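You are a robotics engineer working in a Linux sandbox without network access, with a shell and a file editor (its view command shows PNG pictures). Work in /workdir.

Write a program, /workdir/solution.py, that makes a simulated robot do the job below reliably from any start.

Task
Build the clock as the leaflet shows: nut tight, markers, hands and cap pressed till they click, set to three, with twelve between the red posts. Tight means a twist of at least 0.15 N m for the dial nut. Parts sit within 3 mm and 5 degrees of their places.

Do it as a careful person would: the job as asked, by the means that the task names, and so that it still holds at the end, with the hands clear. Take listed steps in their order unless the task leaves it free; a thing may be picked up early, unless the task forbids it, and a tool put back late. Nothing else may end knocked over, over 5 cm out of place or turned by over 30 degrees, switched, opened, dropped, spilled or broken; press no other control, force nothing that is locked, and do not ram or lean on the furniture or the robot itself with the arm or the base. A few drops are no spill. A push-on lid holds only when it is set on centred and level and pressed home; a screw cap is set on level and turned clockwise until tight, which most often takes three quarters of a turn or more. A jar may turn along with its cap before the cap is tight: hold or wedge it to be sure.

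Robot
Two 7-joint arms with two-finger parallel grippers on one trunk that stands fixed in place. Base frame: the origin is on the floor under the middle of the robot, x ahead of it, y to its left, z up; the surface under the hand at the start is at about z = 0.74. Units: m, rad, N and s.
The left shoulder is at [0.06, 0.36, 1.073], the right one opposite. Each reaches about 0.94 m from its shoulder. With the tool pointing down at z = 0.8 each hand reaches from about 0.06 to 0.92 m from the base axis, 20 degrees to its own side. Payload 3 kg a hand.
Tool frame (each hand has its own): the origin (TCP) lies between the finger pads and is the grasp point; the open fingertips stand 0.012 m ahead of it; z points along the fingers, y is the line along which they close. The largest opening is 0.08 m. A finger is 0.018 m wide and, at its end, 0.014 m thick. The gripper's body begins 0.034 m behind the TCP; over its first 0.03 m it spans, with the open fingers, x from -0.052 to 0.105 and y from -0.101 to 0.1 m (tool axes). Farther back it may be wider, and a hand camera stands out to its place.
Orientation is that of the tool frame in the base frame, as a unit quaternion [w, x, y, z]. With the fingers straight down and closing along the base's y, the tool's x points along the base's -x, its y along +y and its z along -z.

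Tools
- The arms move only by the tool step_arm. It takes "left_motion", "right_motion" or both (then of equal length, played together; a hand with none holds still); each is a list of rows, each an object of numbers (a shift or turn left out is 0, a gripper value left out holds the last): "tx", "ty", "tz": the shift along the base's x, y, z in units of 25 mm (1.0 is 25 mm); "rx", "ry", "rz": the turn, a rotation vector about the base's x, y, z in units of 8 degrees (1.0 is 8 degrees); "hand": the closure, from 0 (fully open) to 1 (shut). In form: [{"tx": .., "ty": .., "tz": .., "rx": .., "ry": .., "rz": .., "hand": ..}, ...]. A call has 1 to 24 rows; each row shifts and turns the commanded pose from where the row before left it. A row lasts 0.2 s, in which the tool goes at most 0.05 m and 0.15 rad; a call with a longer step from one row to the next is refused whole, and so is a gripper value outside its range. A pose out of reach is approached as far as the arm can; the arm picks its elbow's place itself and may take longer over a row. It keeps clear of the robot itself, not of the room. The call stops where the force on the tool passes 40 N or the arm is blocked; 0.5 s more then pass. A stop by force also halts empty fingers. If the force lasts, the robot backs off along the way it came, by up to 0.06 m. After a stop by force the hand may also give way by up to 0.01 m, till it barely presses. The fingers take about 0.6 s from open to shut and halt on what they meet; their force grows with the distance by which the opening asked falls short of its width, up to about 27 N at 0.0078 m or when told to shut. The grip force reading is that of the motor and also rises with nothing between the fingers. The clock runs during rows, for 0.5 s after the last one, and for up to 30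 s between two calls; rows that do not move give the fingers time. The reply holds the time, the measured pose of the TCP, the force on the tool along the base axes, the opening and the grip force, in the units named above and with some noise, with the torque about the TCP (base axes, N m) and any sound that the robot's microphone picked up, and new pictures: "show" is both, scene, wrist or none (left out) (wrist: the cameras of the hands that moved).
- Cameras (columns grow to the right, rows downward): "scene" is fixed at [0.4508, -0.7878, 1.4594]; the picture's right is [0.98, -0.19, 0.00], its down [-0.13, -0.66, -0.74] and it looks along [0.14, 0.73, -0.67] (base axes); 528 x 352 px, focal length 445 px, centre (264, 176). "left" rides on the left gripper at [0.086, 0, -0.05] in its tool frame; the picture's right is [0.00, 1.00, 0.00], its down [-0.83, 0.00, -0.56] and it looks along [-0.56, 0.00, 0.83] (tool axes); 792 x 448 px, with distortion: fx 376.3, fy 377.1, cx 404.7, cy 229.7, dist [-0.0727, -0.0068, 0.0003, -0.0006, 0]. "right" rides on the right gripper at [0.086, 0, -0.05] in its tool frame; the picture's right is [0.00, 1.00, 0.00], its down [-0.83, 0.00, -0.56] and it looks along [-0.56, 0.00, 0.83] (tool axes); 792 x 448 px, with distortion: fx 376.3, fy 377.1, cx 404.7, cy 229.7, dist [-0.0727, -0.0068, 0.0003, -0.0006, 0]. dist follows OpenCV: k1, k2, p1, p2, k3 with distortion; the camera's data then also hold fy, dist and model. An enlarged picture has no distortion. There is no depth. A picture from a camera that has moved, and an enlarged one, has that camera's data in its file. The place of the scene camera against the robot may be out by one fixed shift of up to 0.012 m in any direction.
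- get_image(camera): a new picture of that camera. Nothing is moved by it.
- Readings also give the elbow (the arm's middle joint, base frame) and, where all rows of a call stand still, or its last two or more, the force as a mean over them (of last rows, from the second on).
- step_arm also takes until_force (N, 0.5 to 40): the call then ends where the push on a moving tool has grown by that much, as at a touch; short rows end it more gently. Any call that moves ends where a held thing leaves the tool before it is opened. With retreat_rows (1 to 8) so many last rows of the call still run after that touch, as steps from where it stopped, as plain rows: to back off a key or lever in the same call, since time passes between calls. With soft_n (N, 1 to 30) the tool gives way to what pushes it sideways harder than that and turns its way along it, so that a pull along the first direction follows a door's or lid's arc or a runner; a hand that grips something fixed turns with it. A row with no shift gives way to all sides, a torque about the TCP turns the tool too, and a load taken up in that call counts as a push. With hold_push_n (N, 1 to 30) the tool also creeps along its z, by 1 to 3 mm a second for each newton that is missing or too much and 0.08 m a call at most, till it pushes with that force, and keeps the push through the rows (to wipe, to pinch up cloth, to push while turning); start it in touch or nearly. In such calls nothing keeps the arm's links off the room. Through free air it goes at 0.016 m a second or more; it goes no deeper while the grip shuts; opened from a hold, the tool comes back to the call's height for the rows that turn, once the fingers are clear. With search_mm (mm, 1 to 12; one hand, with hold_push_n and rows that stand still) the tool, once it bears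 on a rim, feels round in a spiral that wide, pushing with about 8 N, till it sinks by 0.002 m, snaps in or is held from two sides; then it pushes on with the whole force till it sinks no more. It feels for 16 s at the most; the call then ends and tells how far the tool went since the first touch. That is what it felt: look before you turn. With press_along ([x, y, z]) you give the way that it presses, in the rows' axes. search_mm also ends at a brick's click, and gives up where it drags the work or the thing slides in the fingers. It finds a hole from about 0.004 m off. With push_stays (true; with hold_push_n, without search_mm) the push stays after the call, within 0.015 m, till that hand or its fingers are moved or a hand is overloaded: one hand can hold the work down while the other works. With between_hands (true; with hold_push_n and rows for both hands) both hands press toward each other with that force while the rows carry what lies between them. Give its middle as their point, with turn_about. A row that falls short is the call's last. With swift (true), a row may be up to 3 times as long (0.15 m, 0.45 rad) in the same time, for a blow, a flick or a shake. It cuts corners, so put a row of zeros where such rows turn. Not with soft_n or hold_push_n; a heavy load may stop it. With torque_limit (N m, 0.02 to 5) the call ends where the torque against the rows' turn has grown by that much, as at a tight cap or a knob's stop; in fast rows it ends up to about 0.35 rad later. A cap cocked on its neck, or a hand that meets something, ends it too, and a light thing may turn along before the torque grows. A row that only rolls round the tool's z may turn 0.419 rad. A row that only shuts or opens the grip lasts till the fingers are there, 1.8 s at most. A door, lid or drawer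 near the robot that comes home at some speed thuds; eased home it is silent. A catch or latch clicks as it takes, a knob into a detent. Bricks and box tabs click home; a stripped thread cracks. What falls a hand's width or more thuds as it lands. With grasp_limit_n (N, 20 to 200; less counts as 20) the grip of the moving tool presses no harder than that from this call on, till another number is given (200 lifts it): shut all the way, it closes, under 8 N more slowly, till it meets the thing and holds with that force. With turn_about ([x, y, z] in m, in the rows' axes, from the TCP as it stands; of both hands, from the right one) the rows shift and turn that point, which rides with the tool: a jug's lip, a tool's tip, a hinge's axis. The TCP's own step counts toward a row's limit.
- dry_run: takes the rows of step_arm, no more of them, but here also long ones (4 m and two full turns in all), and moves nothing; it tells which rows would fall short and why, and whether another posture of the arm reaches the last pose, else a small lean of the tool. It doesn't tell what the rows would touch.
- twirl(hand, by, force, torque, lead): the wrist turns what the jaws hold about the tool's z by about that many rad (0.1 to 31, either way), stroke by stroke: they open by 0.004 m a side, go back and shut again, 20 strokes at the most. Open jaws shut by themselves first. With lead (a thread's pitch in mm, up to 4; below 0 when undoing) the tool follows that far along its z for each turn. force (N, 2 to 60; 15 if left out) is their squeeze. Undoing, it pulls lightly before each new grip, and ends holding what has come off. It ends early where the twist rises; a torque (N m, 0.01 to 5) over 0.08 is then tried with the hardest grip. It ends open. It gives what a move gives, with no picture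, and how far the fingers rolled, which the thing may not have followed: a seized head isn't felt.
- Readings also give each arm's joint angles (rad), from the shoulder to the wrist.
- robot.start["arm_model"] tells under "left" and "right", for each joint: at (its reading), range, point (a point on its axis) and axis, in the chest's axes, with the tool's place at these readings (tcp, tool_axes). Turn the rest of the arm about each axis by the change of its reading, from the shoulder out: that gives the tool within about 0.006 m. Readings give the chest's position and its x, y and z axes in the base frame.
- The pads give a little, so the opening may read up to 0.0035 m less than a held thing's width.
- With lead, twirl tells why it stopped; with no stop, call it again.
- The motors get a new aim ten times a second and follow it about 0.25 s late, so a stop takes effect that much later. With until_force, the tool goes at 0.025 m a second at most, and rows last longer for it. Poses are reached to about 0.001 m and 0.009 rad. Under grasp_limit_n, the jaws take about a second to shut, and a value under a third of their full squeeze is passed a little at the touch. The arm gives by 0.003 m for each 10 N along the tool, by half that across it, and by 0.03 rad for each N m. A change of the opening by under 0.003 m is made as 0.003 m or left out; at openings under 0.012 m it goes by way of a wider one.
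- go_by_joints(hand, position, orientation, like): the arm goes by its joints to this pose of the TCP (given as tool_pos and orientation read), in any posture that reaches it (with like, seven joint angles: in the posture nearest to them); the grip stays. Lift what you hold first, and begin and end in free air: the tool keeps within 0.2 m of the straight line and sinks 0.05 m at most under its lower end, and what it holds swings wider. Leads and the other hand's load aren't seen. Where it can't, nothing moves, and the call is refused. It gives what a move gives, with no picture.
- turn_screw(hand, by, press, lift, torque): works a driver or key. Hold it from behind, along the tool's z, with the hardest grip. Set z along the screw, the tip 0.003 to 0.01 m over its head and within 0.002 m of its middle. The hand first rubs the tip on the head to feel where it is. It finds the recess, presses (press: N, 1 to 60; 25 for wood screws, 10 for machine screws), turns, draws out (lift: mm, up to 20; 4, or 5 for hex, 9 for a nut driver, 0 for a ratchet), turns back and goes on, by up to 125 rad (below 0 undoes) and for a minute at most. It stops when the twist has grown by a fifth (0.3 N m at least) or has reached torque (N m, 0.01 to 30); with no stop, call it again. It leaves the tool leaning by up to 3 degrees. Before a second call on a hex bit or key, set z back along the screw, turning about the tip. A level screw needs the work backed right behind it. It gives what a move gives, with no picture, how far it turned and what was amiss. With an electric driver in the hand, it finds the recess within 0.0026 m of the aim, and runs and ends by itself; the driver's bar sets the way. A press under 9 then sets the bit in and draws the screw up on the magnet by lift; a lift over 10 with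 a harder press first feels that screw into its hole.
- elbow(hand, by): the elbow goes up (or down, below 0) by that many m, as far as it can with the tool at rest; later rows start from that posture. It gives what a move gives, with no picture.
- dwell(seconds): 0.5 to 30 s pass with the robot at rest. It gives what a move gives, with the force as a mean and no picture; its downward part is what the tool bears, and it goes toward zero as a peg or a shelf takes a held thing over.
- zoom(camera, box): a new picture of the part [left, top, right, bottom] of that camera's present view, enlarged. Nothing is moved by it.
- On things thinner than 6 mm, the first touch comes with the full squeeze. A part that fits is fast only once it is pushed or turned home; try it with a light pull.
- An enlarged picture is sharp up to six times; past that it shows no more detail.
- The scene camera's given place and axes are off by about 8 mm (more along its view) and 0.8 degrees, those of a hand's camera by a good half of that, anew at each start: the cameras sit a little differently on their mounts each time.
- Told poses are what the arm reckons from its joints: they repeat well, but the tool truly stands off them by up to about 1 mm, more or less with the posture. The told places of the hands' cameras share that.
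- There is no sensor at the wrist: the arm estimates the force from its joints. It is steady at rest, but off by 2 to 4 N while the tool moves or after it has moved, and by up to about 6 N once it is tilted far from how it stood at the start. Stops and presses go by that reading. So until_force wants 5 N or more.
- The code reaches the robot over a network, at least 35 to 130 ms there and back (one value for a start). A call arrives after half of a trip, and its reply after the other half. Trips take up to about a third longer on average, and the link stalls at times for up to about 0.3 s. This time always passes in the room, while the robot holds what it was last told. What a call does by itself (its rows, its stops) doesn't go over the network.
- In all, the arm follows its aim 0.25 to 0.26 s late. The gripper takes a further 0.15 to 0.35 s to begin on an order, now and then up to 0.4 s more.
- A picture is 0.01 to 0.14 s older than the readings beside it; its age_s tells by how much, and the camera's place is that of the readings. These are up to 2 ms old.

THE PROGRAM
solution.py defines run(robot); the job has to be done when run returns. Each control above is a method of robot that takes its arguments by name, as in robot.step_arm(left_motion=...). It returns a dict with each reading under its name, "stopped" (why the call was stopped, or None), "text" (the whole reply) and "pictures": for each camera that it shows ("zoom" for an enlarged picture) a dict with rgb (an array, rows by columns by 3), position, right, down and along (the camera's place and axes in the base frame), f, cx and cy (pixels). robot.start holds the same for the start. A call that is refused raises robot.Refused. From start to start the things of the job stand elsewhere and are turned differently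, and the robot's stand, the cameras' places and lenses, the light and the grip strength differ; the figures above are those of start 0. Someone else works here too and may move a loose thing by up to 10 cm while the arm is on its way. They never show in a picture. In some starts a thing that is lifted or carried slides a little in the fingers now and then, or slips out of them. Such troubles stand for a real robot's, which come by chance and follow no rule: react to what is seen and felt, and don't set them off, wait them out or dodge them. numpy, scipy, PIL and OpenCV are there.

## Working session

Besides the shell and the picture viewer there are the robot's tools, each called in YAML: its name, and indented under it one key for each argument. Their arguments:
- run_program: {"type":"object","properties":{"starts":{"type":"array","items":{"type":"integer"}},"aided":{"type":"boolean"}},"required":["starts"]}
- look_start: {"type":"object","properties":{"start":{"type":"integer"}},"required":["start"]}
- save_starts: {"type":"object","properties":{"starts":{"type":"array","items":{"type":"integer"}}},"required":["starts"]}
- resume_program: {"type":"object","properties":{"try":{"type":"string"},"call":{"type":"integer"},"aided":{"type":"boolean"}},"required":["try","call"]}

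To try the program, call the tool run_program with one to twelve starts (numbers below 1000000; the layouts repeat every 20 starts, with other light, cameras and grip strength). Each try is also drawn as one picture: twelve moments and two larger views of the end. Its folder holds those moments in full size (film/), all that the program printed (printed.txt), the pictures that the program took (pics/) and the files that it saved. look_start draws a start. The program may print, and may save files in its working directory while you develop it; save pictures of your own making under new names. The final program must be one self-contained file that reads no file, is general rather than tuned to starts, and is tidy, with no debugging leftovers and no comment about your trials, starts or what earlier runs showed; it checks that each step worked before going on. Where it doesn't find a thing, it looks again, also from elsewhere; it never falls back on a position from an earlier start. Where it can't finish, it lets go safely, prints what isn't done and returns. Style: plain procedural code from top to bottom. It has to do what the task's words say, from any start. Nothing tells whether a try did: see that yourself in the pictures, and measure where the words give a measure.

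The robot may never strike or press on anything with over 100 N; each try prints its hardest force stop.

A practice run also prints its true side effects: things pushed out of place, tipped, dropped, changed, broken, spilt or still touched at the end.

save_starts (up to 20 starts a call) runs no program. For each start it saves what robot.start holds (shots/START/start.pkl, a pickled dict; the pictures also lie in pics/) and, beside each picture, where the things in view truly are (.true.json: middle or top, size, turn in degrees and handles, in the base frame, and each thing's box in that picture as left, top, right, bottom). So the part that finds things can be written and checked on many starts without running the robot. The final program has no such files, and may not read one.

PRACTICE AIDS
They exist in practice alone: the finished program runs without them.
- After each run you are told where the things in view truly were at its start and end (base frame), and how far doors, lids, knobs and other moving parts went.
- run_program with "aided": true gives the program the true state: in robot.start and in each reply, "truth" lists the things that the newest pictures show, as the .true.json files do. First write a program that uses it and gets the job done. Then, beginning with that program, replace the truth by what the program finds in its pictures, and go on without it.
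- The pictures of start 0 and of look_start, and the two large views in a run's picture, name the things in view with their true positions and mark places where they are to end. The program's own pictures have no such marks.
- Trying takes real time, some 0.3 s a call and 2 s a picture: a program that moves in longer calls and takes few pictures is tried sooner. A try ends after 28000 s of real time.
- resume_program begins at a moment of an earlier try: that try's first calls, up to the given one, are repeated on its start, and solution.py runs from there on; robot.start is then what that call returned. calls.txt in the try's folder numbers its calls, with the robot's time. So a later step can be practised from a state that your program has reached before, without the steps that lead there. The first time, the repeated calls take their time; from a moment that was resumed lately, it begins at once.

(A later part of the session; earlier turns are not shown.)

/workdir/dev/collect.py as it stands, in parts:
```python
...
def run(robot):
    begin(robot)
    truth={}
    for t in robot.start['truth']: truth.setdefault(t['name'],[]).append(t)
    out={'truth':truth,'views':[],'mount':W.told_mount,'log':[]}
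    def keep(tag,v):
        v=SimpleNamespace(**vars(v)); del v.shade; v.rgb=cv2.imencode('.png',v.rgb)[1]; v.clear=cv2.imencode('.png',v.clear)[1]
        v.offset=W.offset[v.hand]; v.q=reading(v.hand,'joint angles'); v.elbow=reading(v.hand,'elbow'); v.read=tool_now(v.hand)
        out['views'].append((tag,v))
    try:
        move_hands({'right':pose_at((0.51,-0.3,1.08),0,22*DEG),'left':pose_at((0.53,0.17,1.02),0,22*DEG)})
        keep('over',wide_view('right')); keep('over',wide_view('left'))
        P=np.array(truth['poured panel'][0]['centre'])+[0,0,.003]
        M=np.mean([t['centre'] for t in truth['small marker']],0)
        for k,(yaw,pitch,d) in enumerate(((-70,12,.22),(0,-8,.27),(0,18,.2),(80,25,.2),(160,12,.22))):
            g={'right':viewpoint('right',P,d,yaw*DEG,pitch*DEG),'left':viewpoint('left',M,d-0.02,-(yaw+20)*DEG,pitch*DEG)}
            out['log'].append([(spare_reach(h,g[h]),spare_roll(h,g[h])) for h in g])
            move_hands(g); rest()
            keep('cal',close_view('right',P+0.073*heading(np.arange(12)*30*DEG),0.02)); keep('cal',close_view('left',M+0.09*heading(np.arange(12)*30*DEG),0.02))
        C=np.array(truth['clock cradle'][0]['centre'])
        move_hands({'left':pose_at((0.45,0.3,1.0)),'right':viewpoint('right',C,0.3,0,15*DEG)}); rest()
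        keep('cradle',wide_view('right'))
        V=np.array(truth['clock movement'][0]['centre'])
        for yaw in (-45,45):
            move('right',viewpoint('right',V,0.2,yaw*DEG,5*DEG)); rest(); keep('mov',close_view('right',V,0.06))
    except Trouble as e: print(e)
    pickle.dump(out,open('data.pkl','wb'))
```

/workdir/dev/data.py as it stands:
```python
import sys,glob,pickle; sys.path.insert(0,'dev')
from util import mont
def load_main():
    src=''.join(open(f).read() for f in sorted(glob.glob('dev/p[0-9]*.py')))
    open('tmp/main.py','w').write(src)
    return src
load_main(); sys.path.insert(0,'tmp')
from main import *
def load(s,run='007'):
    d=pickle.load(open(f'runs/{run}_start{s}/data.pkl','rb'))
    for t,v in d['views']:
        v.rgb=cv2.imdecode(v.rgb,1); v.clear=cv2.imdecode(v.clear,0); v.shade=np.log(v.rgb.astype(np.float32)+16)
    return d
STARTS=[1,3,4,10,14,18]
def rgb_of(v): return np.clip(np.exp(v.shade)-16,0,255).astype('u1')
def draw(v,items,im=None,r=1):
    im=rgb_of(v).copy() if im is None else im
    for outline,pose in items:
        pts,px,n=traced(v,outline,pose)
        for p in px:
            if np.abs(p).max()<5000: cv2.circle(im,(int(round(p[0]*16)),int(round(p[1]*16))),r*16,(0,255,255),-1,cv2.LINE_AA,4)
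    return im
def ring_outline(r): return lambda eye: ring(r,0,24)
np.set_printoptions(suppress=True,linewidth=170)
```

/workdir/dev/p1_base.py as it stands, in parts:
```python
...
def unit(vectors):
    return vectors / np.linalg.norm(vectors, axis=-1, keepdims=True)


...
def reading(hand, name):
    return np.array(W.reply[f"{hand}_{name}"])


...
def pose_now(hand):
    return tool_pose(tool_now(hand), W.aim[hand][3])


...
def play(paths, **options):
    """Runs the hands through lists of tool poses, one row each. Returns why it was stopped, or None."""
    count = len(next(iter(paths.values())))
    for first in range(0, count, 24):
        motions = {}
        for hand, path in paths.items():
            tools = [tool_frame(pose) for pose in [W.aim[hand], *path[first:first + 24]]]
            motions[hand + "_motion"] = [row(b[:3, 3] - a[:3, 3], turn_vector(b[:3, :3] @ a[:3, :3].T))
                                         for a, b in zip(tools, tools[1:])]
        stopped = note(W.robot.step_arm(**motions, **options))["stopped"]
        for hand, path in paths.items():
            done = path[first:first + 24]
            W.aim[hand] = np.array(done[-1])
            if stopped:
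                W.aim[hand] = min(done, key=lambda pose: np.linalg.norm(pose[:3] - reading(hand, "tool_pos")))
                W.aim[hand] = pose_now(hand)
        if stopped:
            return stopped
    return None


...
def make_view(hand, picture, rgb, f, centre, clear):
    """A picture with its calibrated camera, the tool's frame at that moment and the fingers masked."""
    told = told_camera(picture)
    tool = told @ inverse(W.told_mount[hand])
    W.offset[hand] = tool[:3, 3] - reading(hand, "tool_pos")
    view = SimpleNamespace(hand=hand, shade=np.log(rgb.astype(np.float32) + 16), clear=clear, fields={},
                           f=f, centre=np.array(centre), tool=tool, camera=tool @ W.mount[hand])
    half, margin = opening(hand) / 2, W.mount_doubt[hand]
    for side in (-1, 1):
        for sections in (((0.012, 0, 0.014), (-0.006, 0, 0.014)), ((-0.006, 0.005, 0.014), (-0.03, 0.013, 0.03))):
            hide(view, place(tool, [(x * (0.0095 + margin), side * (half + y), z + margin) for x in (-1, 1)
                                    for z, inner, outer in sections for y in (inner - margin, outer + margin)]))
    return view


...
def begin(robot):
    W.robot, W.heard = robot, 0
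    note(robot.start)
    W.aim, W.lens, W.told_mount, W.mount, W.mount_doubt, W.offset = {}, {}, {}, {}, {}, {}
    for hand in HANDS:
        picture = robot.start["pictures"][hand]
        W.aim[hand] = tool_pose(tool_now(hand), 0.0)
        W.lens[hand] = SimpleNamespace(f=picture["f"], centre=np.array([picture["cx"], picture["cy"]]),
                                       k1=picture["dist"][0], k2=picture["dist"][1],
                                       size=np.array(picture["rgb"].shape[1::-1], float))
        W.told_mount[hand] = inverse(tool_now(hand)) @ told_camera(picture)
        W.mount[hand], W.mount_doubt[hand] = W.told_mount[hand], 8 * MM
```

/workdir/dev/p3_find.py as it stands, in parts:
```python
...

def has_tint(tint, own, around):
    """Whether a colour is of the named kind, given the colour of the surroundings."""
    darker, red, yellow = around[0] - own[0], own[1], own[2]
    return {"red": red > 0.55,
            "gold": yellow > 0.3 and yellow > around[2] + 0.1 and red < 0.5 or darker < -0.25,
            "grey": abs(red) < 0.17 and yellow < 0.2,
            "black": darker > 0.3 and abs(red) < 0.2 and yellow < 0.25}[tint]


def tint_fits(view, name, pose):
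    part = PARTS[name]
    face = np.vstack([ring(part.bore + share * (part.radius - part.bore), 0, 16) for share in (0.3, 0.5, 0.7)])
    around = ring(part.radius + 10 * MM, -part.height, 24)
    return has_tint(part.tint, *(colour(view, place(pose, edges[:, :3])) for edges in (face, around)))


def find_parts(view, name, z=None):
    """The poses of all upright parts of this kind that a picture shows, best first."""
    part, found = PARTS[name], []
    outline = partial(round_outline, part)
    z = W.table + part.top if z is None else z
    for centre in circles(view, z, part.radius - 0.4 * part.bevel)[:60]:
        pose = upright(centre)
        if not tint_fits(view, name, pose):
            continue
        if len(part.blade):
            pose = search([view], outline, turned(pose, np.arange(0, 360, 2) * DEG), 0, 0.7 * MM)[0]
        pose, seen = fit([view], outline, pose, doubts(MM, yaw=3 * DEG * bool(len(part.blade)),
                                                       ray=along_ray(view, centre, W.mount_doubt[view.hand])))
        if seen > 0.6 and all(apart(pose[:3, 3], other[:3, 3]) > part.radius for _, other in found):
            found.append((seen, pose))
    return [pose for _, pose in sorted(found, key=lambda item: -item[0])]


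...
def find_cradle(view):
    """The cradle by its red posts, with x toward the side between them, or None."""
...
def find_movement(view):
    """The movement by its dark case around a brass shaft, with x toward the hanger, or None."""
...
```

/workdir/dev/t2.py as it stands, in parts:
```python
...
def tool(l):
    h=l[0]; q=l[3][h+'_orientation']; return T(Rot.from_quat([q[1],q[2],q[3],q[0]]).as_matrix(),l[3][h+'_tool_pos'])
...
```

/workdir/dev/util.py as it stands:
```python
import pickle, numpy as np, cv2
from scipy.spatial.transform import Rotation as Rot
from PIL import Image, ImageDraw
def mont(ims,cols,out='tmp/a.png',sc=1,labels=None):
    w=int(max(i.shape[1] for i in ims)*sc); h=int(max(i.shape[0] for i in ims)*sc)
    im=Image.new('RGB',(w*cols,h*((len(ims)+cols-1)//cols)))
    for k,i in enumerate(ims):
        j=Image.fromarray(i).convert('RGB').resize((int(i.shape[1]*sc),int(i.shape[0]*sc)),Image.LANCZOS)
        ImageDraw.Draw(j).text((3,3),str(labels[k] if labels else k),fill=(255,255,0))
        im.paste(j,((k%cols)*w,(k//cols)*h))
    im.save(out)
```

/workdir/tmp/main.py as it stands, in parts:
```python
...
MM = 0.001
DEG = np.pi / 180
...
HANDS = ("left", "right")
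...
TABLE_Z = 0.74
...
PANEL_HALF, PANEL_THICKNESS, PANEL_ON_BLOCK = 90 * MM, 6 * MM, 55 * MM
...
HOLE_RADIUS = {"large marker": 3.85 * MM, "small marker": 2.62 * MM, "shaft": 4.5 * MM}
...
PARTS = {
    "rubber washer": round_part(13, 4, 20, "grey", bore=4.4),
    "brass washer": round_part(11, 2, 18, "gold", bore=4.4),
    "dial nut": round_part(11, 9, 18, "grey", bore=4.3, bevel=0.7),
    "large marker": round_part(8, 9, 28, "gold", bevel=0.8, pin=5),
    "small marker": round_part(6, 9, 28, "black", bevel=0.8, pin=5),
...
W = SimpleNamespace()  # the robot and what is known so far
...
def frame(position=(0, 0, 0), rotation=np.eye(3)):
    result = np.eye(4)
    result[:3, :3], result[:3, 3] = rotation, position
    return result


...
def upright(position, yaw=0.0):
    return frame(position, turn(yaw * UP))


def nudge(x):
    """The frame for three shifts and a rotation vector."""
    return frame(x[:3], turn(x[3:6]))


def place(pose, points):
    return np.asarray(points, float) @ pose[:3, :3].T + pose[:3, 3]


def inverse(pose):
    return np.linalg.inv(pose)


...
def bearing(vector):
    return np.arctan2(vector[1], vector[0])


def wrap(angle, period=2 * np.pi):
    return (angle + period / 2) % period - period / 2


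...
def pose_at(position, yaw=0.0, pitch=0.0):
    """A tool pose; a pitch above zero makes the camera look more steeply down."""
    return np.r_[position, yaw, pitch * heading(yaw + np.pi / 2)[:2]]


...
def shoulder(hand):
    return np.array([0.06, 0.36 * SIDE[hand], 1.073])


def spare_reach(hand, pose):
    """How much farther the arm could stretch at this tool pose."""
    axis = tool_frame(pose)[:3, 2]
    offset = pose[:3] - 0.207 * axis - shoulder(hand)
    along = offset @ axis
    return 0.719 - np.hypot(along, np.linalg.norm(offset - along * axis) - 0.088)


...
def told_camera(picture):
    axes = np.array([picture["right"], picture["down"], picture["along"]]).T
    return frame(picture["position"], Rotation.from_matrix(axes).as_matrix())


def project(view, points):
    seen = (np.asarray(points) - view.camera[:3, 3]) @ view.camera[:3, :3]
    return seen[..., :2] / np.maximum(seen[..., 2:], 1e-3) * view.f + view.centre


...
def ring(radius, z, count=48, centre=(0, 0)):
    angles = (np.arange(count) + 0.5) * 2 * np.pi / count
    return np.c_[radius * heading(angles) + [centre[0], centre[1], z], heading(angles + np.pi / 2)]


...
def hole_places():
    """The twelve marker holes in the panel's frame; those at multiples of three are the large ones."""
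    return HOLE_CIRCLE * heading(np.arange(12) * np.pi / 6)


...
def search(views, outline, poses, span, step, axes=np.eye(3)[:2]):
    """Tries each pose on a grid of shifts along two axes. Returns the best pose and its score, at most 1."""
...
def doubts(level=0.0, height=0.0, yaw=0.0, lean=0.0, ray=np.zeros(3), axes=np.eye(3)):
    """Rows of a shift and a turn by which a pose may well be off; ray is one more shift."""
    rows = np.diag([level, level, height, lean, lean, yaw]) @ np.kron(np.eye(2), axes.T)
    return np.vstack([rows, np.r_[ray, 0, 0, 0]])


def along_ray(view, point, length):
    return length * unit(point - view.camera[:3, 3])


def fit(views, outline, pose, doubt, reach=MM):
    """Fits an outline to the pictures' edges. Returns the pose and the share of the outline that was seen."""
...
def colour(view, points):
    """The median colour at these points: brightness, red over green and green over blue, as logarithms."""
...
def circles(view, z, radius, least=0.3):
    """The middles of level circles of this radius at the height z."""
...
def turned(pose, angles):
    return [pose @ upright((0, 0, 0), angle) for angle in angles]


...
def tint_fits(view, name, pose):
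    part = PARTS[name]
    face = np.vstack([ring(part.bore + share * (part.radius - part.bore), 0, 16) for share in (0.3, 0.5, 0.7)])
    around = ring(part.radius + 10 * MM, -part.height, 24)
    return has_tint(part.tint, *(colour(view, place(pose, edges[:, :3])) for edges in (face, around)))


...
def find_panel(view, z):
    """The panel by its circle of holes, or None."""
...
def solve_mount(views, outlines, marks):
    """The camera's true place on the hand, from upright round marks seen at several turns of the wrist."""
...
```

```bash
cd /workdir; python3 - <<'E'
import pickle
for s in range(0,20,3):
    st=pickle.load(open(f'shots/{s}/start.pkl','rb'))
    print(s,[(h,st['pictures'][h]['f'],st['pictures'][h]['cx'],st['pictures'][h]['cy']) for h in ('left','right','scene')])
E
cat > dev/t7.py <<'E'
from data import *
for s in STARTS:
    d=load(s); W.mount=dict(d['mount']); W.table=TABLE_Z; W.mount_doubt={h:8*MM for h in HANDS}
    for t,v in d['views']:
        v.tool[:3,3]=v.read[:3,3]; v.camera=v.tool@W.mount[v.hand]
    over={v.hand:v for t,v in d['views'] if t=='over'}
    P=find_panel(over['right'],W.table+PANEL_ON_BLOCK)
    vs=[v for t,v in d['views'] if t=='cal' and v.hand=='right']
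    model=np.r_[hole_places(),[[0,0,0]]]
    marks=place(P,model); outl=[ring_outline(r) for r in [HOLE_RADIUS['large marker' if i%3==0 else 'small marker'] for i in range(12)]+[4.5*MM]]
    marks[:,2]=W.table+PANEL_ON_BLOCK
    marks,sp=solve_mount(vs,outl,marks)
    sight=[]
    for v in vs:
        for i,(o,m) in enumerate(zip(outl,marks)):
            p,seen=fit([v],o,frame(m),doubts(2*MM))
            if seen>.6: sight.append((v,i,project(v,p[:3,3])))
    P0=upright(marks[-1],bearing(marks[0]-marks[6]))
    for free in ([],[10],[11],[10,11]):
        def res(y):
            x=np.zeros(12); x[list(range(10))+free]=y
            m=place(P0@upright(x[6:9],x[9]),model*(1+x[10]))
            out=[]
            for v,i,px in sight:
                c=v.tool@W.mount['right']@nudge(x); q=place(inverse(c),m[i]); out+=list((q[:2]/q[2]*v.f*(1+x[11])+v.centre-px)*q[2]/v.f)
            return np.array(out)/MM
        r=least_squares(res,np.zeros(10+len(free)),x_scale=MM)
        print(s,free,'rms',np.round(r.fun.std(),3),np.round((W.mount['right']@nudge(r.x))[:3,3]*1000,2),'z',np.round((P0[2,3]+r.x[8])*1000,2),np.round(r.x[10:]*100,2))
E
python3 dev/t7.py
```

```text
0 [('left', 376.3, 404.7, 229.7), ('right', 376.3, 404.7, 229.7), ('scene', 445.1, 264.0, 176.0)]
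3 [('left', 376.3, 404.7, 229.7), ('right', 376.3, 404.7, 229.7), ('scene', 470.8, 264.0, 176.0)]
6 [('left', 376.3, 404.7, 229.7), ('right', 376.3, 404.7, 229.7), ('scene', 447.2, 264.0, 176.0)]
9 [('left', 376.3, 404.7, 229.7), ('right', 376.3, 404.7, 229.7), ('scene', 440.1, 264.0, 176.0)]
12 [('left', 376.3, 404.7, 229.7), ('right', 376.3, 404.7, 229.7), ('scene', 408.0, 264.0, 176.0)]
15 [('left', 376.3, 404.7, 229.7), ('right', 376.3, 404.7, 229.7), ('scene', 461.0, 264.0, 176.0)]
18 [('left', 376.3, 404.7, 229.7), ('right', 376.3, 404.7, 229.7), ('scene', 440.2, 264.0, 176.0)]
1 [] rms 0.091 [ 91.79  -0.59 -49.07] z 795.18 []
1 [10] rms 0.09 [ 91.24  -0.6  -48.44] z 795.11 [-0.36]
1 [11] rms 0.091 [ 91.71  -0.59 -49.  ] z 795.16 [-0.04]
1 [10, 11] rms 0.088 [ 91.48  -0.61 -48.64] z 795.18 [-0.89  0.66]
3 [] rms 0.123 [ 91.88  -2.85 -58.05] z 795.25 []
3 [10] rms 0.123 [ 92.21  -2.87 -58.45] z 795.3 [0.22]
3 [11] rms 0.123 [ 91.66  -2.84 -57.8 ] z 795.22 [-0.14]
3 [10, 11] rms 0.121 [ 91.92  -2.9  -58.24] z 795.24 [ 0.83 -0.75]
4 [] rms 0.123 [ 84.55  -1.89 -52.22] z 794.99 []
4 [10] rms 0.117 [ 85.9   -1.95 -53.92] z 795.21 [0.92]
4 [11] rms 0.12 [ 85.52  -1.91 -53.29] z 795.17 [0.61]
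4 [10, 11] rms 0.117 [ 85.8   -1.95 -53.85] z 795.18 [ 1.13 -0.26]
10 [] rms 0.095 [ 89.32   2.53 -59.77] z 794.96 []
10 [10] rms 0.093 [ 89.97   2.56 -60.58] z 795.06 [0.42]
10 [11] rms 0.094 [ 89.7    2.53 -60.2 ] z 795.03 [0.23]
10 [10, 11] rms 0.093 [ 89.87   2.58 -60.51] z 795.04 [ 0.62 -0.24]
14 [] rms 0.101 [ 87.08  -4.59 -53.73] z 794.84 []
14 [10] rms 0.098 [ 87.89  -4.64 -54.72] z 794.97 [0.54]
14 [11] rms 0.1 [ 87.52  -4.6  -54.21] z 794.92 [0.27]
14 [10, 11] rms 0.098 [ 87.75  -4.66 -54.61] z 794.93 [ 0.83 -0.36]
18 [] rms 0.076 [ 96.9   -0.3  -54.55] z 794.79 []
18 [10] rms 0.076 [ 97.24  -0.31 -54.94] z 794.82 [0.22]
18 [11] rms 0.075 [ 97.29  -0.3  -54.97] z 794.84 [0.24]
18 [10, 11] rms 0.075 [ 97.31  -0.3  -54.99] z 794.84 [0.07 0.18]
```

```bash
cd /workdir; python3 - <<'E'
s=open('dev/data.py').read()
s=s.replace("    return d\nSTARTS","""    W.mount=dict(d['mount']); W.table=TABLE_Z; W.mount_doubt={h:8*MM for h in HANDS}
    for t,v in d['views']:
        v.tool[:3,3]=v.read[:3,3]; v.camera=v.tool@W.mount[v.hand]
    return d\nSTARTS""")
open('dev/data.py','w').write(s)
E
cat > dev/t7.py <<'E'
from data import *
for s in STARTS:
    d=load(s)
    over={v.hand:v for t,v in d['views'] if t=='over'}
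    v=over['left']
    for name in PARTS:
        part=PARTS[name]; outline=partial(round_outline,part); out=[]
        for c in circles(v,W.table+part.top,part.radius-0.4*part.bevel)[:60]:
            pose=upright(c)
            if len(part.blade): pose = search([v], outline, turned(pose, np.arange(0, 360, 2) * DEG), 0, 0.7 * MM)[0]
            p,seen=fit([v],outline,pose,doubts(MM,yaw=3*DEG*bool(len(part.blade)),ray=along_ray(v,c,8*MM)))
            if seen>.62:
                face = np.vstack([ring(part.bore + share * (part.radius - part.bore), 0, 16) for share in (0.3, 0.5, 0.7)])
                around = ring(part.radius + 10 * MM, -part.height, 24)
                own,ar=[colour(v,place(p,e[:,:3])) for e in (face,around)]
                out.append(f"{'+' if tint_fits(v,name,p) else '-'}({p[0,3]*1000:.0f},{p[1,3]*1000:.0f},{(p[2,3]-c[2])*1000:.0f}) {seen:.2f} [{own[0]-ar[0]:.2f} {own[1]:.2f} {own[2]:.2f}|{ar[1]:.2f} {ar[2]:.2f}]")
        if s in(1,10,14): print(s,name,' '.join(out))
E
python3 dev/t7.py
```

```text
1 rubber washer +(552,296,-7) 0.99 [-0.19 -0.04 -0.01|0.13 0.29]
1 brass washer +(552,187,-15) 1.00 [0.37 -0.03 -0.00|0.11 0.24] +(551,242,-8) 0.98 [-0.27 0.17 0.82|0.11 0.24]
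1 dial nut +(548,187,-1) 0.91 [0.36 -0.03 -0.00|0.12 0.23] -(550,241,-1) 0.84 [-0.28 0.17 0.81|0.11 0.24]
1 large marker +(396,253,-7) 0.98 [-0.18 0.18 0.79|0.13 0.27] +(397,299,-8) 1.00 [-0.44 0.20 0.83|0.14 0.31]
1 small marker +(484,252,-12) 1.00 [-1.03 -0.02 -0.02|0.13 0.26] +(483,205,-10) 1.00 [-0.84 -0.02 -0.02|0.12 0.26] -(549,142,-15) 1.00 [-0.59 1.04 0.01|0.11 0.20] +(440,253,-12) 1.00 [-0.83 -0.02 -0.02|0.16 0.32] +(485,299,-14) 1.00 [-1.05 -0.02 0.00|0.12 0.31] +(441,300,-13) 1.00 [-0.94 -0.02 0.00|0.17 0.36] +(439,206,-9) 1.00 [-0.47 -0.02 -0.02|0.14 0.27] +(482,159,-6) 1.00 [-0.71 -0.02 -0.02|0.12 0.25] -(396,160,2) 0.67 [0.23 0.02 0.03|0.11 0.22] -(612,251,2) 0.68 [-0.25 0.16 0.81|0.11 0.25] -(398,298,-1) 0.73 [-0.47 0.21 0.84|0.14 0.30]
1 hour hand 
1 minute hand +(622,256,-8) 1.00 [-0.24 0.16 0.82|0.11 0.25]
1 cap -(485,254,-9) 1.00 [-1.01 -0.02 -0.02|0.13 0.26] -(484,206,-8) 1.00 [-0.83 -0.02 -0.02|0.12 0.25] +(550,141,-13) 1.00 [-0.58 1.04 0.01|0.11 0.20] -(439,254,-8) 1.00 [-0.82 -0.02 -0.02|0.16 0.32] -(483,159,-3) 1.00 [-0.69 -0.02 -0.02|0.12 0.25] -(485,302,-10) 1.00 [-1.05 -0.02 0.00|0.13 0.30] -(440,302,-10) 1.00 [-0.95 -0.02 0.00|0.17 0.36] -(438,207,-6) 1.00 [-0.47 -0.03 -0.02|0.14 0.27] -(394,160,2) 0.65 [0.25 0.02 0.02|0.11 0.22] -(438,160,-3) 1.00 [-0.18 -0.02 -0.03|0.14 0.23] -(616,253,4) 0.65 [-0.25 0.16 0.81|0.11 0.25] -(396,301,-0) 0.75 [-0.47 0.21 0.85|0.13 0.31]
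10 rubber washer +(535,210,2) 0.99 [-0.21 -0.03 -0.03|0.14 0.25]
10 brass washer +(539,99,-4) 1.00 [0.31 -0.03 0.00|0.13 0.22] +(529,156,1) 0.97 [-0.14 0.18 0.80|0.12 0.21]
10 dial nut +(537,101,7) 0.95 [0.29 -0.03 0.00|0.13 0.22] -(528,156,5) 0.80 [-0.14 0.18 0.79|0.12 0.21]
10 large marker +(380,228,4) 0.87 [-0.07 0.19 0.79|0.14 0.26] -(375,182,4) 0.87 [0.21 0.00 0.31|0.13 0.23] -(364,91,6) 1.00 [0.17 0.00 0.05|0.12 0.21] -(370,136,6) 0.97 [0.22 0.00 0.01|0.12 0.21]
10 small marker +(468,218,-3) 1.00 [-0.95 -0.01 -0.03|0.13 0.25] -(516,56,-6) 1.00 [-0.60 1.08 -0.00|0.11 0.20] +(463,172,7) 1.00 [-0.70 -0.01 -0.04|0.12 0.22] +(424,223,0) 1.00 [-0.69 -0.01 -0.03|0.17 0.30] +(451,79,1) 0.98 [-0.56 -0.01 -0.03|0.13 0.22] -(407,85,2) 1.00 [-0.20 -0.01 -0.03|0.14 0.21] +(419,177,-2) 0.63 [-0.32 -0.01 -0.03|0.15 0.26] +(457,125,-1) 1.00 [-0.50 -0.01 -0.03|0.12 0.21] -(412,131,-5) 0.67 [-0.05 -0.01 -0.03|0.14 0.23] +(724,108,1) 0.65 [-0.53 0.03 0.05|0.07 0.03]
10 hour hand +(611,123,1) 0.65 [-0.09 0.15 0.80|0.13 0.23]
10 minute hand +(612,122,-0) 0.96 [-0.10 0.16 0.80|0.13 0.24]
10 cap -(468,219,2) 1.00 [-0.92 -0.01 -0.03|0.13 0.25] -(462,172,8) 1.00 [-0.71 -0.01 -0.04|0.12 0.22] -(423,224,4) 1.00 [-0.69 -0.01 -0.04|0.16 0.31] +(517,54,-3) 1.00 [-0.56 1.06 -0.01|0.11 0.19] -(418,177,-0) 0.70 [-0.33 -0.01 -0.04|0.15 0.26] -(412,130,-1) 0.70 [-0.05 -0.01 -0.03|0.14 0.23] -(457,125,4) 1.00 [-0.51 -0.01 -0.03|0.13 0.21] -(406,83,6) 1.00 [-0.18 -0.01 -0.03|0.14 0.21] -(451,78,5) 1.00 [-0.54 -0.01 -0.03|0.13 0.22] -(731,106,1) 0.68 [-0.54 0.03 0.05|0.06 0.03]
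14 rubber washer +(565,261,-2) 0.98 [-0.18 -0.03 0.00|0.16 0.30]
14 brass washer +(552,161,-7) 1.00 [0.26 -0.04 -0.01|0.14 0.27] +(565,207,-1) 0.95 [-0.31 0.20 0.82|0.13 0.27]
14 dial nut +(551,161,-4) 0.66 [0.24 -0.04 -0.01|0.13 0.27] -(564,207,0) 0.66 [-0.30 0.20 0.81|0.13 0.27]
14 large marker +(410,216,1) 0.80 [-0.02 0.19 0.80|0.13 0.30] +(409,170,-6) 0.73 [0.26 0.08 0.61|0.12 0.27] +(408,123,-8) 0.77 [0.36 -0.01 0.40|0.12 0.24] +(409,262,-2) 0.98 [-0.36 0.21 0.83|0.15 0.32]
14 small marker +(498,216,-9) 1.00 [-1.00 0.00 0.00|0.13 0.30] +(498,169,-5) 1.00 [-0.90 -0.02 -0.02|0.13 0.29] +(498,264,-10) 1.00 [-1.04 0.00 0.00|0.14 0.32] +(453,263,-8) 1.00 [-0.90 -0.01 0.00|0.19 0.36] +(497,122,-5) 1.00 [-0.77 -0.02 -0.01|0.14 0.29] +(453,216,-5) 1.00 [-0.75 0.00 -0.02|0.17 0.34] -(565,106,-12) 1.00 [-0.55 1.06 0.02|0.12 0.25] +(453,169,0) 1.00 [-0.43 -0.02 -0.02|0.15 0.31] -(408,124,2) 0.63 [0.41 -0.01 0.37|0.12 0.25] +(452,123,-3) 1.00 [-0.37 -0.02 -0.01|0.14 0.28] -(765,61,-0) 0.63 [0.16 0.05 0.02|0.16 0.04] -(410,263,3) 0.65 [-0.42 0.21 0.84|0.15 0.32] -(735,188,2) 0.70 [-0.22 0.12 0.31|0.06 0.06]
14 hour hand 
14 minute hand +(606,213,-5) 0.99 [-0.28 0.19 0.81|0.14 0.28]
14 cap -(498,217,-5) 1.00 [-0.97 0.00 -0.01|0.13 0.30] -(498,169,-2) 1.00 [-0.89 -0.02 -0.02|0.13 0.29] -(499,265,-6) 1.00 [-1.03 0.00 0.00|0.14 0.32] -(453,265,-4) 1.00 [-0.90 0.00 0.00|0.19 0.36] -(498,121,-2) 1.00 [-0.77 -0.02 -0.01|0.14 0.29] -(453,217,-1) 1.00 [-0.74 -0.01 -0.02|0.17 0.34] +(567,105,-9) 1.00 [-0.51 1.04 0.02|0.11 0.25] -(453,169,4) 1.00 [-0.45 -0.02 -0.02|0.15 0.31] -(406,216,-1) 0.63 [0.10 0.19 0.81|0.14 0.29] -(775,58,-1) 0.68 [0.08 0.04 0.01|0.15 0.05] -(506,-190,-2) 0.65 [0.37 0.15 0.29|0.16 0.29] -(408,265,3) 0.63 [-0.41 0.21 0.84|0.15 0.33] -(790,29,-0) 0.71 [-0.33 0.20 0.27|0.12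 0.13]
```

```bash
cd /workdir; cat > dev/t7.py <<'E'
from data import *
import json
ims=[]
for s in range(20):
    st=pickle.load(open(f'shots/{s}/start.pkl','rb')); p=st['pictures']['scene']
    T={t['name']:t for f in glob.glob(f'shots/{s}/pics/*.true.json') for t in (lambda d: d if isinstance(d,list) else d.get('things',d))(json.load(open(f)))}
    v=SimpleNamespace(camera=told_camera(p),f=p['f'],centre=np.array([p['cx'],p['cy']]))
    C=np.array(T['clock cradle']['centre']); 
    x,y=np.meshgrid(C[0]+np.arange(.42,-.18,-.002),C[1]+np.arange(.3,-.3,-.002),indexing='ij')
    px=project(v,np.stack([x,y,0*x+.74],-1)).astype('f4')
    im=cv2.remap(p['rgb'],px[...,0],px[...,1],cv2.INTER_LINEAR)
    for k in (0.1,0.15,0.2): cv2.line(im,(0,int((.42-k)/.002)),(300,int((.42-k)/.002)),(0,255,255),1)
    cv2.line(im,(150,0),(150,300),(0,255,255),1)
    cv2.putText(im,str(s),(5,20),0,.7,(255,255,0),2)
    ims.append(im)
cv2.imwrite('tmp/a.png',np.vstack([np.hstack(ims[i:i+5]) for i in range(0,20,5)])[...,::-1])
E
python3 dev/t7.py
```

```text
(no output)
```

View /workdir/tmp/a.png

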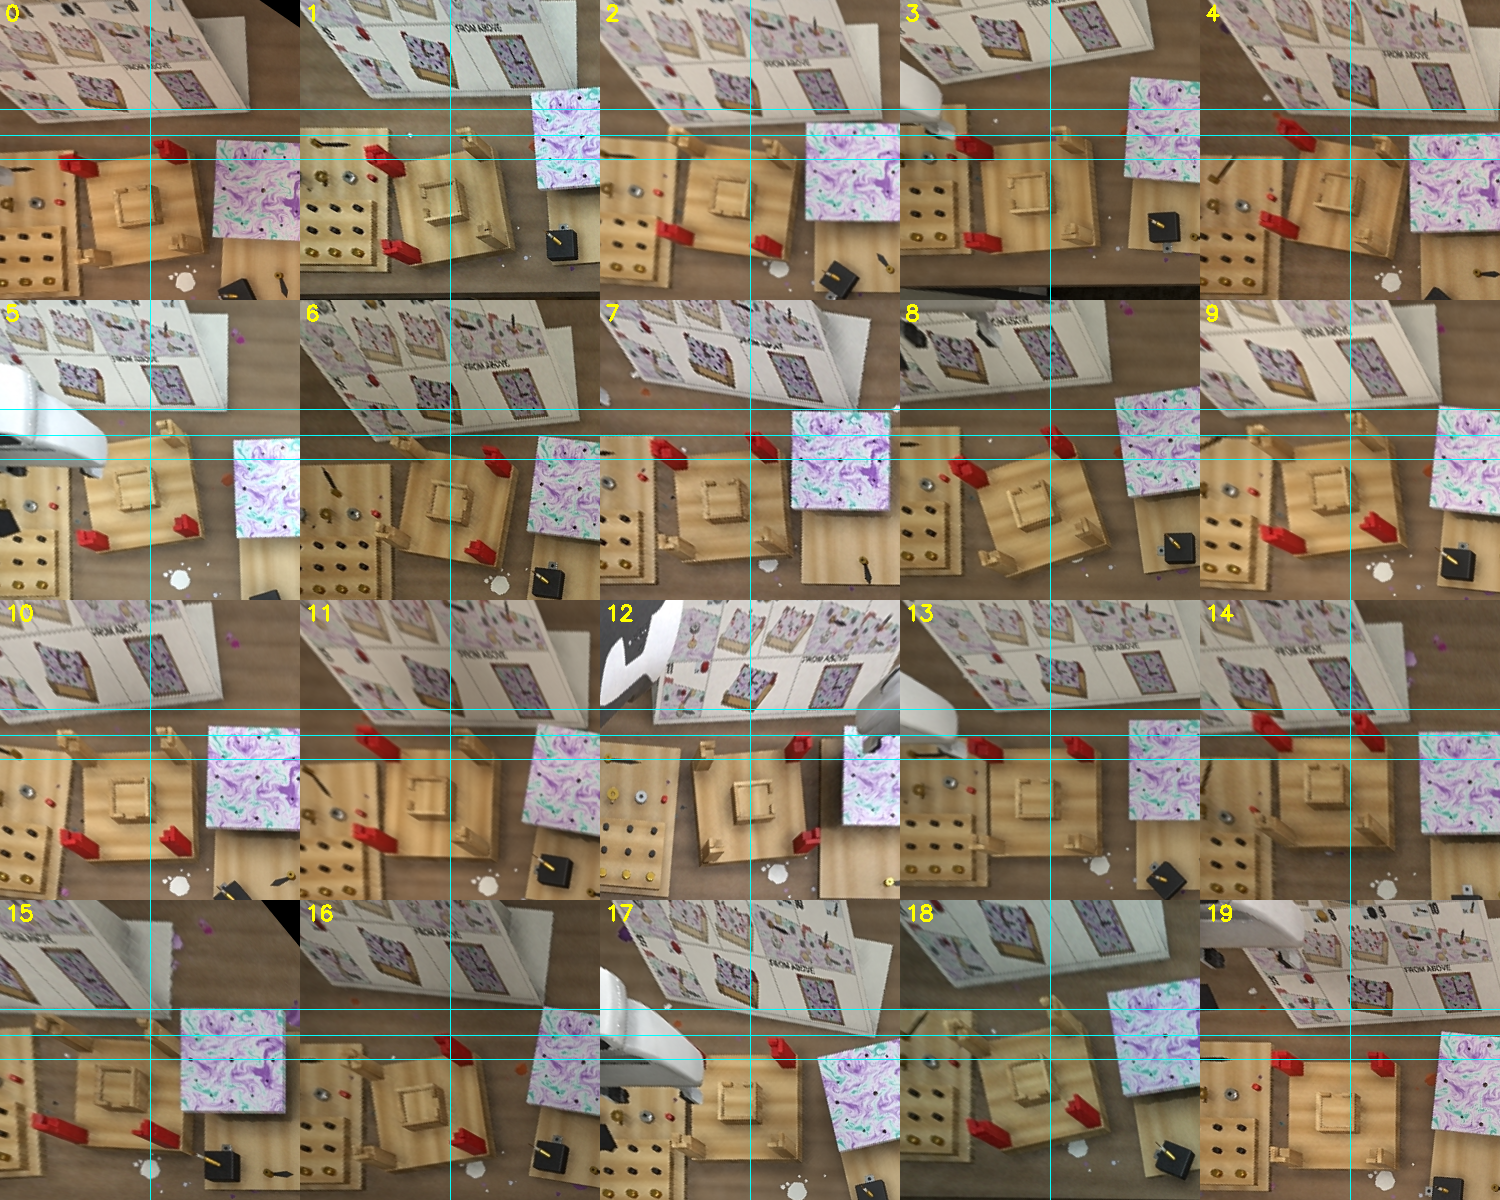

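```bash
cd /workdir; cat >> dev/data.py <<'E'
import json
def truth_of(s):
    T={}
    for f in glob.glob(f'shots/{s}/pics/*.true.json'):
        d=json.load(open(f))
        for t in (d if isinstance(d,list) else d.get('things',d)):
            if t not in T.setdefault(t['name'],[]): T[t['name']].append(t)
    return T
E
cat > dev/t7.py <<'E'
from data import *
for s in range(20):
    T=truth_of(s); P=T['poured panel'][0]; C=T['clock cradle'][0]
    p=upright(P['centre'],wrap(P['yaw']*DEG,np.pi/2)); c=upright(C['centre'],wrap(C['yaw']*DEG,np.pi/2))
    def sp(pt,tilt):
        az=bearing(pt-shoulder('left'))
        return spare_reach('left',pose_at(pt+[0,0,.006],az-np.pi,tilt*DEG))*1000
    posts=np.array([place(inverse(p)@c,[x,y,0])[:2] for x in (-.101,.101) for y in (-.101,)])*1000
    cc=np.r_[C['centre'][:2],.797]; c2=upright(cc,wrap(C['yaw']*DEG,np.pi/2))
    print(s,np.round(p[:2,3],3),round(wrap(P['yaw'],90)),round(wrap(C['yaw'],90)),'mid',[round(sp(place(p,[0,.1,0]),t)) for t in (25,35)],'-35',round(sp(place(p,[-.035,.1,0]),25)),'diag',round(sp(place(p,[-.068,.068,0]),25)),'push(-38,0)',round(sp(place(p,[-.073,.1,0]),25)),'push(-38,38)',round(sp(place(p,[-.073,.138,0]),25)),'posts',posts.round().astype(int).tolist(),'atcradle',round(sp(place(c2,[-.035,.1,0.05]),25)))
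E
python3 dev/t7.py
```

```text
0 [ 0.685 -0.371] -2 9 mid [-15, 2] -35 10 diag 10 push(-38,0) 36 push(-38,38) 63 posts [[-114, 137], [84, 175]] atcradle 212
1 [ 0.586 -0.303] 4 10 mid [107, 123] -35 128 diag 121 push(-38,0) 150 push(-38,38) 180 posts [[-172, 182], [29, 204]] atcradle 410
2 [ 0.63  -0.315] 0 -7 mid [65, 81] -35 88 diag 86 push(-38,0) 113 push(-38,38) 141 posts [[-150, 162], [51, 137]] atcradle 277
3 [ 0.739 -0.351] -5 4 mid [-44, -27] -35 -17 diag -12 push(-38,0) 12 push(-38,38) 36 posts [[-212, 163], [-12, 195]] atcradle 256
4 [ 0.685 -0.246] 2 -9 mid [73, 89] -35 98 diag 99 push(-38,0) 125 push(-38,38) 151 posts [[-117, 164], [81, 126]] atcradle 229
5 [ 0.682 -0.353] 3 10 mid [6, 22] -35 28 diag 24 push(-38,0) 52 push(-38,38) 81 posts [[-73, 176], [128, 201]] atcradle 222
6 [ 0.523 -0.375] -8 -11 mid [79, 95] -35 103 diag 101 push(-38,0) 128 push(-38,38) 155 posts [[-150, 171], [52, 160]] atcradle 310
7 [ 0.632 -0.362] -1 5 mid [29, 45] -35 52 diag 49 push(-38,0) 76 push(-38,38) 105 posts [[-156, 125], [45, 146]] atcradle 274
8 [ 0.695 -0.4  ] 7 18 mid [-32, -15] -35 -12 diag -21 push(-38,0) 8 push(-38,38) 40 posts [[-148, 163], [50, 202]] atcradle 262
9 [ 0.689 -0.42 ] -5 8 mid [-56, -39] -35 -31 diag -30 push(-38,0) -4 push(-38,38) 22 posts [[-139, 175], [58, 221]] atcradle 216
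10 [ 0.532 -0.365] -2 1 mid [88, 104] -35 110 diag 103 push(-38,0) 132 push(-38,38) 162 posts [[-124, 139], [78, 150]] atcradle 318
11 [ 0.629 -0.403] -10 -2 mid [-11, 6] -35 16 diag 19 push(-38,0) 44 push(-38,38) 69 posts [[-147, 177], [53, 205]] atcradle 240
12 [ 0.63  -0.365] 0 6 mid [29, 46] -35 52 diag 48 push(-38,0) 76 push(-38,38) 104 posts [[-128, 136], [73, 157]] atcradle 262
13 [ 0.63  -0.365] 0 1 mid [29, 46] -35 52 diag 48 push(-38,0) 76 push(-38,38) 104 posts [[-143, 176], [59, 180]] atcradle 281
14 [ 0.584 -0.327] 1 1 mid [88, 104] -35 110 diag 104 push(-38,0) 133 push(-38,38) 162 posts [[-87, 179], [115, 179]] atcradle 297
15 [ 0.638 -0.405] 0 -2 mid [-6, 11] -35 17 diag 12 push(-38,0) 40 push(-38,38) 69 posts [[-139, 137], [62, 130]] atcradle 213
16 [ 0.59  -0.385] -10 9 mid [28, 44] -35 54 diag 56 push(-38,0) 82 push(-38,38) 107 posts [[-185, 180], [6, 246]] atcradle 353
17 [ 0.632 -0.259] 13 1 mid [116, 131] -35 134 diag 123 push(-38,0) 152 push(-38,38) 185 posts [[-64, 185], [133, 143]] atcradle 294
18 [ 0.632 -0.341] 9 13 mid [55, 71] -35 73 diag 62 push(-38,0) 92 push(-38,38) 124 posts [[-112, 162], [90, 176]] atcradle 308
19 [ 0.534 -0.396] -6 0 mid [58, 75] -35 81 diag 77 push(-38,0) 105 push(-38,38) 134 posts [[-164, 169], [37, 190]] atcradle 339
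```

```bash
cd /workdir; python3 - <<'E'
s=open('dev/p1_base.py').read()
s=s.replace('''    told = told_camera(picture)
    tool = told @ inverse(W.told_mount[hand])
    W.offset[hand] = tool[:3, 3] - reading(hand, "tool_pos")
''','''    tool = frame(reading(hand, "tool_pos"), (told_camera(picture) @ inverse(W.told_mount[hand]))[:3, :3])
''')
s=s.replace("W.aim, W.lens, W.told_mount, W.mount, W.mount_doubt, W.offset = {}, {}, {}, {}, {}, {}","W.aim, W.lens, W.told_mount, W.mount, W.mount_doubt = {}, {}, {}, {}, {}")
s=s.replace('''            done = path[first:first + 24]
            W.aim[hand] = np.array(done[-1])
            if stopped:
                W.aim[hand] = min(done, key=lambda pose: np.linalg.norm(pose[:3] - reading(hand, "tool_pos")))
                W.aim[hand] = pose_now(hand)
''','''            done = path[first:first + 24]
            W.aim[hand] = np.array(done[len(done) // 2 if stopped else -1])
            if stopped:
                W.aim[hand] = pose_now(hand)
''')
open('dev/p1_base.py','w').write(s)

s=open('dev/p3_find.py').read()
a=s.index("def has_tint"); b=s.index("def find_parts")
s=s[:a]+'''def tint_fits(view, name, pose):
    """Whether a part's colour is right. Glare can turn the top of any part but the cap white."""
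    part = PARTS[name]
    face = np.vstack([ring(part.bore + share * (part.radius - part.bore), 0, 16) for share in (0.3, 0.5, 0.7)])
    wall = ring(part.radius, -0.6 * part.height)
    eye = place(inverse(pose), view.camera[:3, 3])
    wall = wall[unit(wall[:, :2]) @ unit(eye[:2]) > 0.6]
    oblique = part.height * np.hypot(eye[0], eye[1]) > 2.5 * MM * np.linalg.norm(eye)
    light, red, yellow = colour(view, place(pose, (wall if oblique else face)[:, :3]))
    glare = light > 5.2 and abs(red) < 0.15 and not oblique
    return {"red": red > 0.55 and yellow < 0.3, "gold": yellow > 0.45 or glare,
            "grey": abs(red) < 0.25 and yellow < 0.35}[part.tint]


'''+s[b:]
s=s.replace("if seen > 0.6 and all(apart","if seen > 0.7 and all(apart")
open('dev/p3_find.py','w').write(s)
s=open('dev/p1_base.py').read()
s=s.replace('"black"','"grey"')
open('dev/p1_base.py','w').write(s)
E
cat > dev/t6.py <<'E'
from data import *
import time
res={}
for s in STARTS:
    d=load(s); t0=time.time()
    over={v.hand:v for t,v in d['views'] if t=='over'}
    P=find_panel(over['right'],W.table+PANEL_ON_BLOCK)
    ms=find_parts(over['left'],'small marker')
    for h in HANDS:
        vs=[v for t,v in d['views'] if t=='cal' and v.hand==h]
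        if h=='right':
            marks=place(P,np.r_[hole_places(),[[0,0,0]]]); outl=[ring_outline(r) for r in [HOLE_RADIUS['large marker' if i%3==0 else 'small marker'] for i in range(12)]+[4.5*MM]]
            marks[:,2]=W.table+PANEL_ON_BLOCK
        else:
            marks=np.array([m[:3,3] for m in ms]); outl=[partial(round_outline,PARTS['small marker'])]*len(ms); marks[:,2]=W.table+28*MM
        marks,sp=solve_mount(vs,outl,marks); W.mount_doubt[h]=1.5*MM
        if h=='left':
            D=np.sort(np.linalg.norm(marks[:,None]-marks,axis=2).ravel())[len(marks)::2]*1000
            print(s,len(ms),'z',round(marks[0,2]*1000,2),'spread',round(sp*1000,2),np.round(D[:10],1))
    res[s]=W.mount
    for t,v in d['views']: v.camera=v.tool@W.mount[v.hand]
    T=d['truth']
    t0=time.time()
    for tag,v in d['views']:
        if tag in('over','cradle'):
            c=find_cradle(v); m=find_movement(v) if v.hand=='right' else None
            out=f'   {tag} {v.hand}'
            if c is not None: out+=f" cradle {np.round((c[:2,3]-T['clock cradle'][0]['centre'][:2])*1000,1)} {c[2,3]*1000:.1f} {wrap(bearing(c[:,0])/DEG-T['clock cradle'][0]['yaw']-90,360):.1f}"
            if m is not None:
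                t=T['clock movement'][0]; out+=f" mov {np.round((place(m,[.0095,0,.03])-t['centre'])*1000,1)} {wrap(bearing(m[:,0])/DEG-t['yaw']-90,360):.1f} tilt {np.arccos(m[2,2])/DEG:.1f}/{t['tilt']}"
            print(out,{n[:7]:len(f) for n in PARTS for f in [find_parts(v,n)] if f},round(time.time()-t0,1))
pickle.dump(res,open('tmp/mounts.pkl','wb'))
E
python3 dev/t6.py
```

```text
1 6 z 767.88 spread 0.17 [44.2 44.3 46.2 46.2 46.2 46.4 63.9 63.9 64.  64.1]
   over right cradle [ 0.4 -0. ] 739.3 -0.2 mov [ 2.1 -2.1  0.4] -0.3 tilt 5.4/0 {'small m': 1, 'hour ha': 1} 5.4
   over left cradle [ 0.5 -0.7] 740.5 0.1 {'rubber ': 1, 'brass w': 2, 'dial nu': 2, 'large m': 3, 'small m': 7, 'minute ': 1, 'cap': 1} 10.1
   cradle right cradle [-0.  -0.1] 739.2 -0.1 mov [ 0.2  0.6 -0.8] -1.4 tilt 0.9/0 {'rubber ': 1, 'brass w': 1, 'large m': 3, 'small m': 7, 'hour ha': 1} 16.1
3 1 z 767.34 spread 0.04 []
   over right mov [-5.5 -0.4 -1.9] 0.2 tilt 12.7/0 {'large m': 1, 'small m': 1, 'hour ha': 1, 'minute ': 1} 4.9
   over left {'rubber ': 1, 'brass w': 1, 'dial nu': 2, 'large m': 4, 'minute ': 1} 9.1
   cradle right cradle [-0.1  0.6] 740.1 0.4 mov [ 0.4 -0.  -1. ] 0.6 tilt 0.8/0 {'rubber ': 1, 'brass w': 1, 'large m': 3, 'small m': 2, 'hour ha': 1} 14.7
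4 3 z 766.48 spread 0.11 [43.7 45.7 63.3]
   over right mov [ 4.8 -7.2  2.3] 1.3 tilt 13.4/11 {'hour ha': 1} 4.1
   over left {'brass w': 2, 'dial nu': 1, 'large m': 4, 'small m': 2, 'minute ': 1, 'cap': 1} 8.4
   cradle right cradle [ 0.3 -0.8] 741.5 -0.8 {'rubber ': 1, 'brass w': 1, 'small m': 6, 'hour ha': 1, 'minute ': 1} 13.9
10 6 z 769.34 spread 0.09 [ 43.9  43.9  45.9  45.9  45.9  63.5  63.6  91.8  91.8 101.8]
   over right cradle [-1.   1.2] 741.5 0.6 mov [ 4.2 -0.4 -1.1] 0.6 tilt 12.2/0 {'dial nu': 1, 'large m': 1, 'small m': 3, 'hour ha': 1, 'minute ': 1, 'cap': 1} 6.9
   over left {'rubber ': 1, 'brass w': 2, 'dial nu': 1, 'large m': 4, 'small m': 6, 'minute ': 1} 12.1
   cradle right cradle [-0.2  0.6] 741.0 0.5 {'rubber ': 1, 'brass w': 1, 'dial nu': 1, 'large m': 3, 'small m': 6, 'hour ha': 1, 'cap': 1} 18.0
14 9 z 769.48 spread 0.19 [43.6 43.7 43.8 44.  45.7 45.7 45.7 45.7 45.8 45.9]
   over right mov [ 6.2  0.2 -1. ] 0.1 tilt 2.2/18 {'hour ha': 1, 'cap': 1} 7.3
   over left {'rubber ': 1, 'brass w': 1, 'dial nu': 1, 'large m': 2, 'small m': 8, 'minute ': 1} 12.1
   cradle right cradle [-0.3 -0.7] 740.8 -0.7 {'rubber ': 1, 'brass w': 1, 'small m': 6, 'minute ': 1} 15.6
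18 8 z 768.08 spread 0.08 [43.9 43.9 43.9 44.  45.9 45.9 45.9 45.9 45.9 46.1]
   over right cradle [-1.1  0.9] 739.8 0.5 mov [-0.5  0.2 -0.3] 0.2 tilt 1.6/0 {'large m': 1, 'small m': 2, 'hour ha': 1, 'cap': 1} 6.7
   over left cradle [0.4 1.6] 738.8 0.6 {'rubber ': 1, 'brass w': 2, 'dial nu': 2, 'large m': 4, 'small m': 7, 'minute ': 1} 12.0
   cradle right cradle [-0.1  0.5] 739.7 0.5 mov [ 0.7 -2.4 -3.2] -0.2 tilt 0.2/0 {'rubber ': 1, 'brass w': 1, 'dial nu': 2, 'large m': 3, 'small m': 7, 'hour ha': 2, 'minute ': 2, 'cap': 1} 17.6
```

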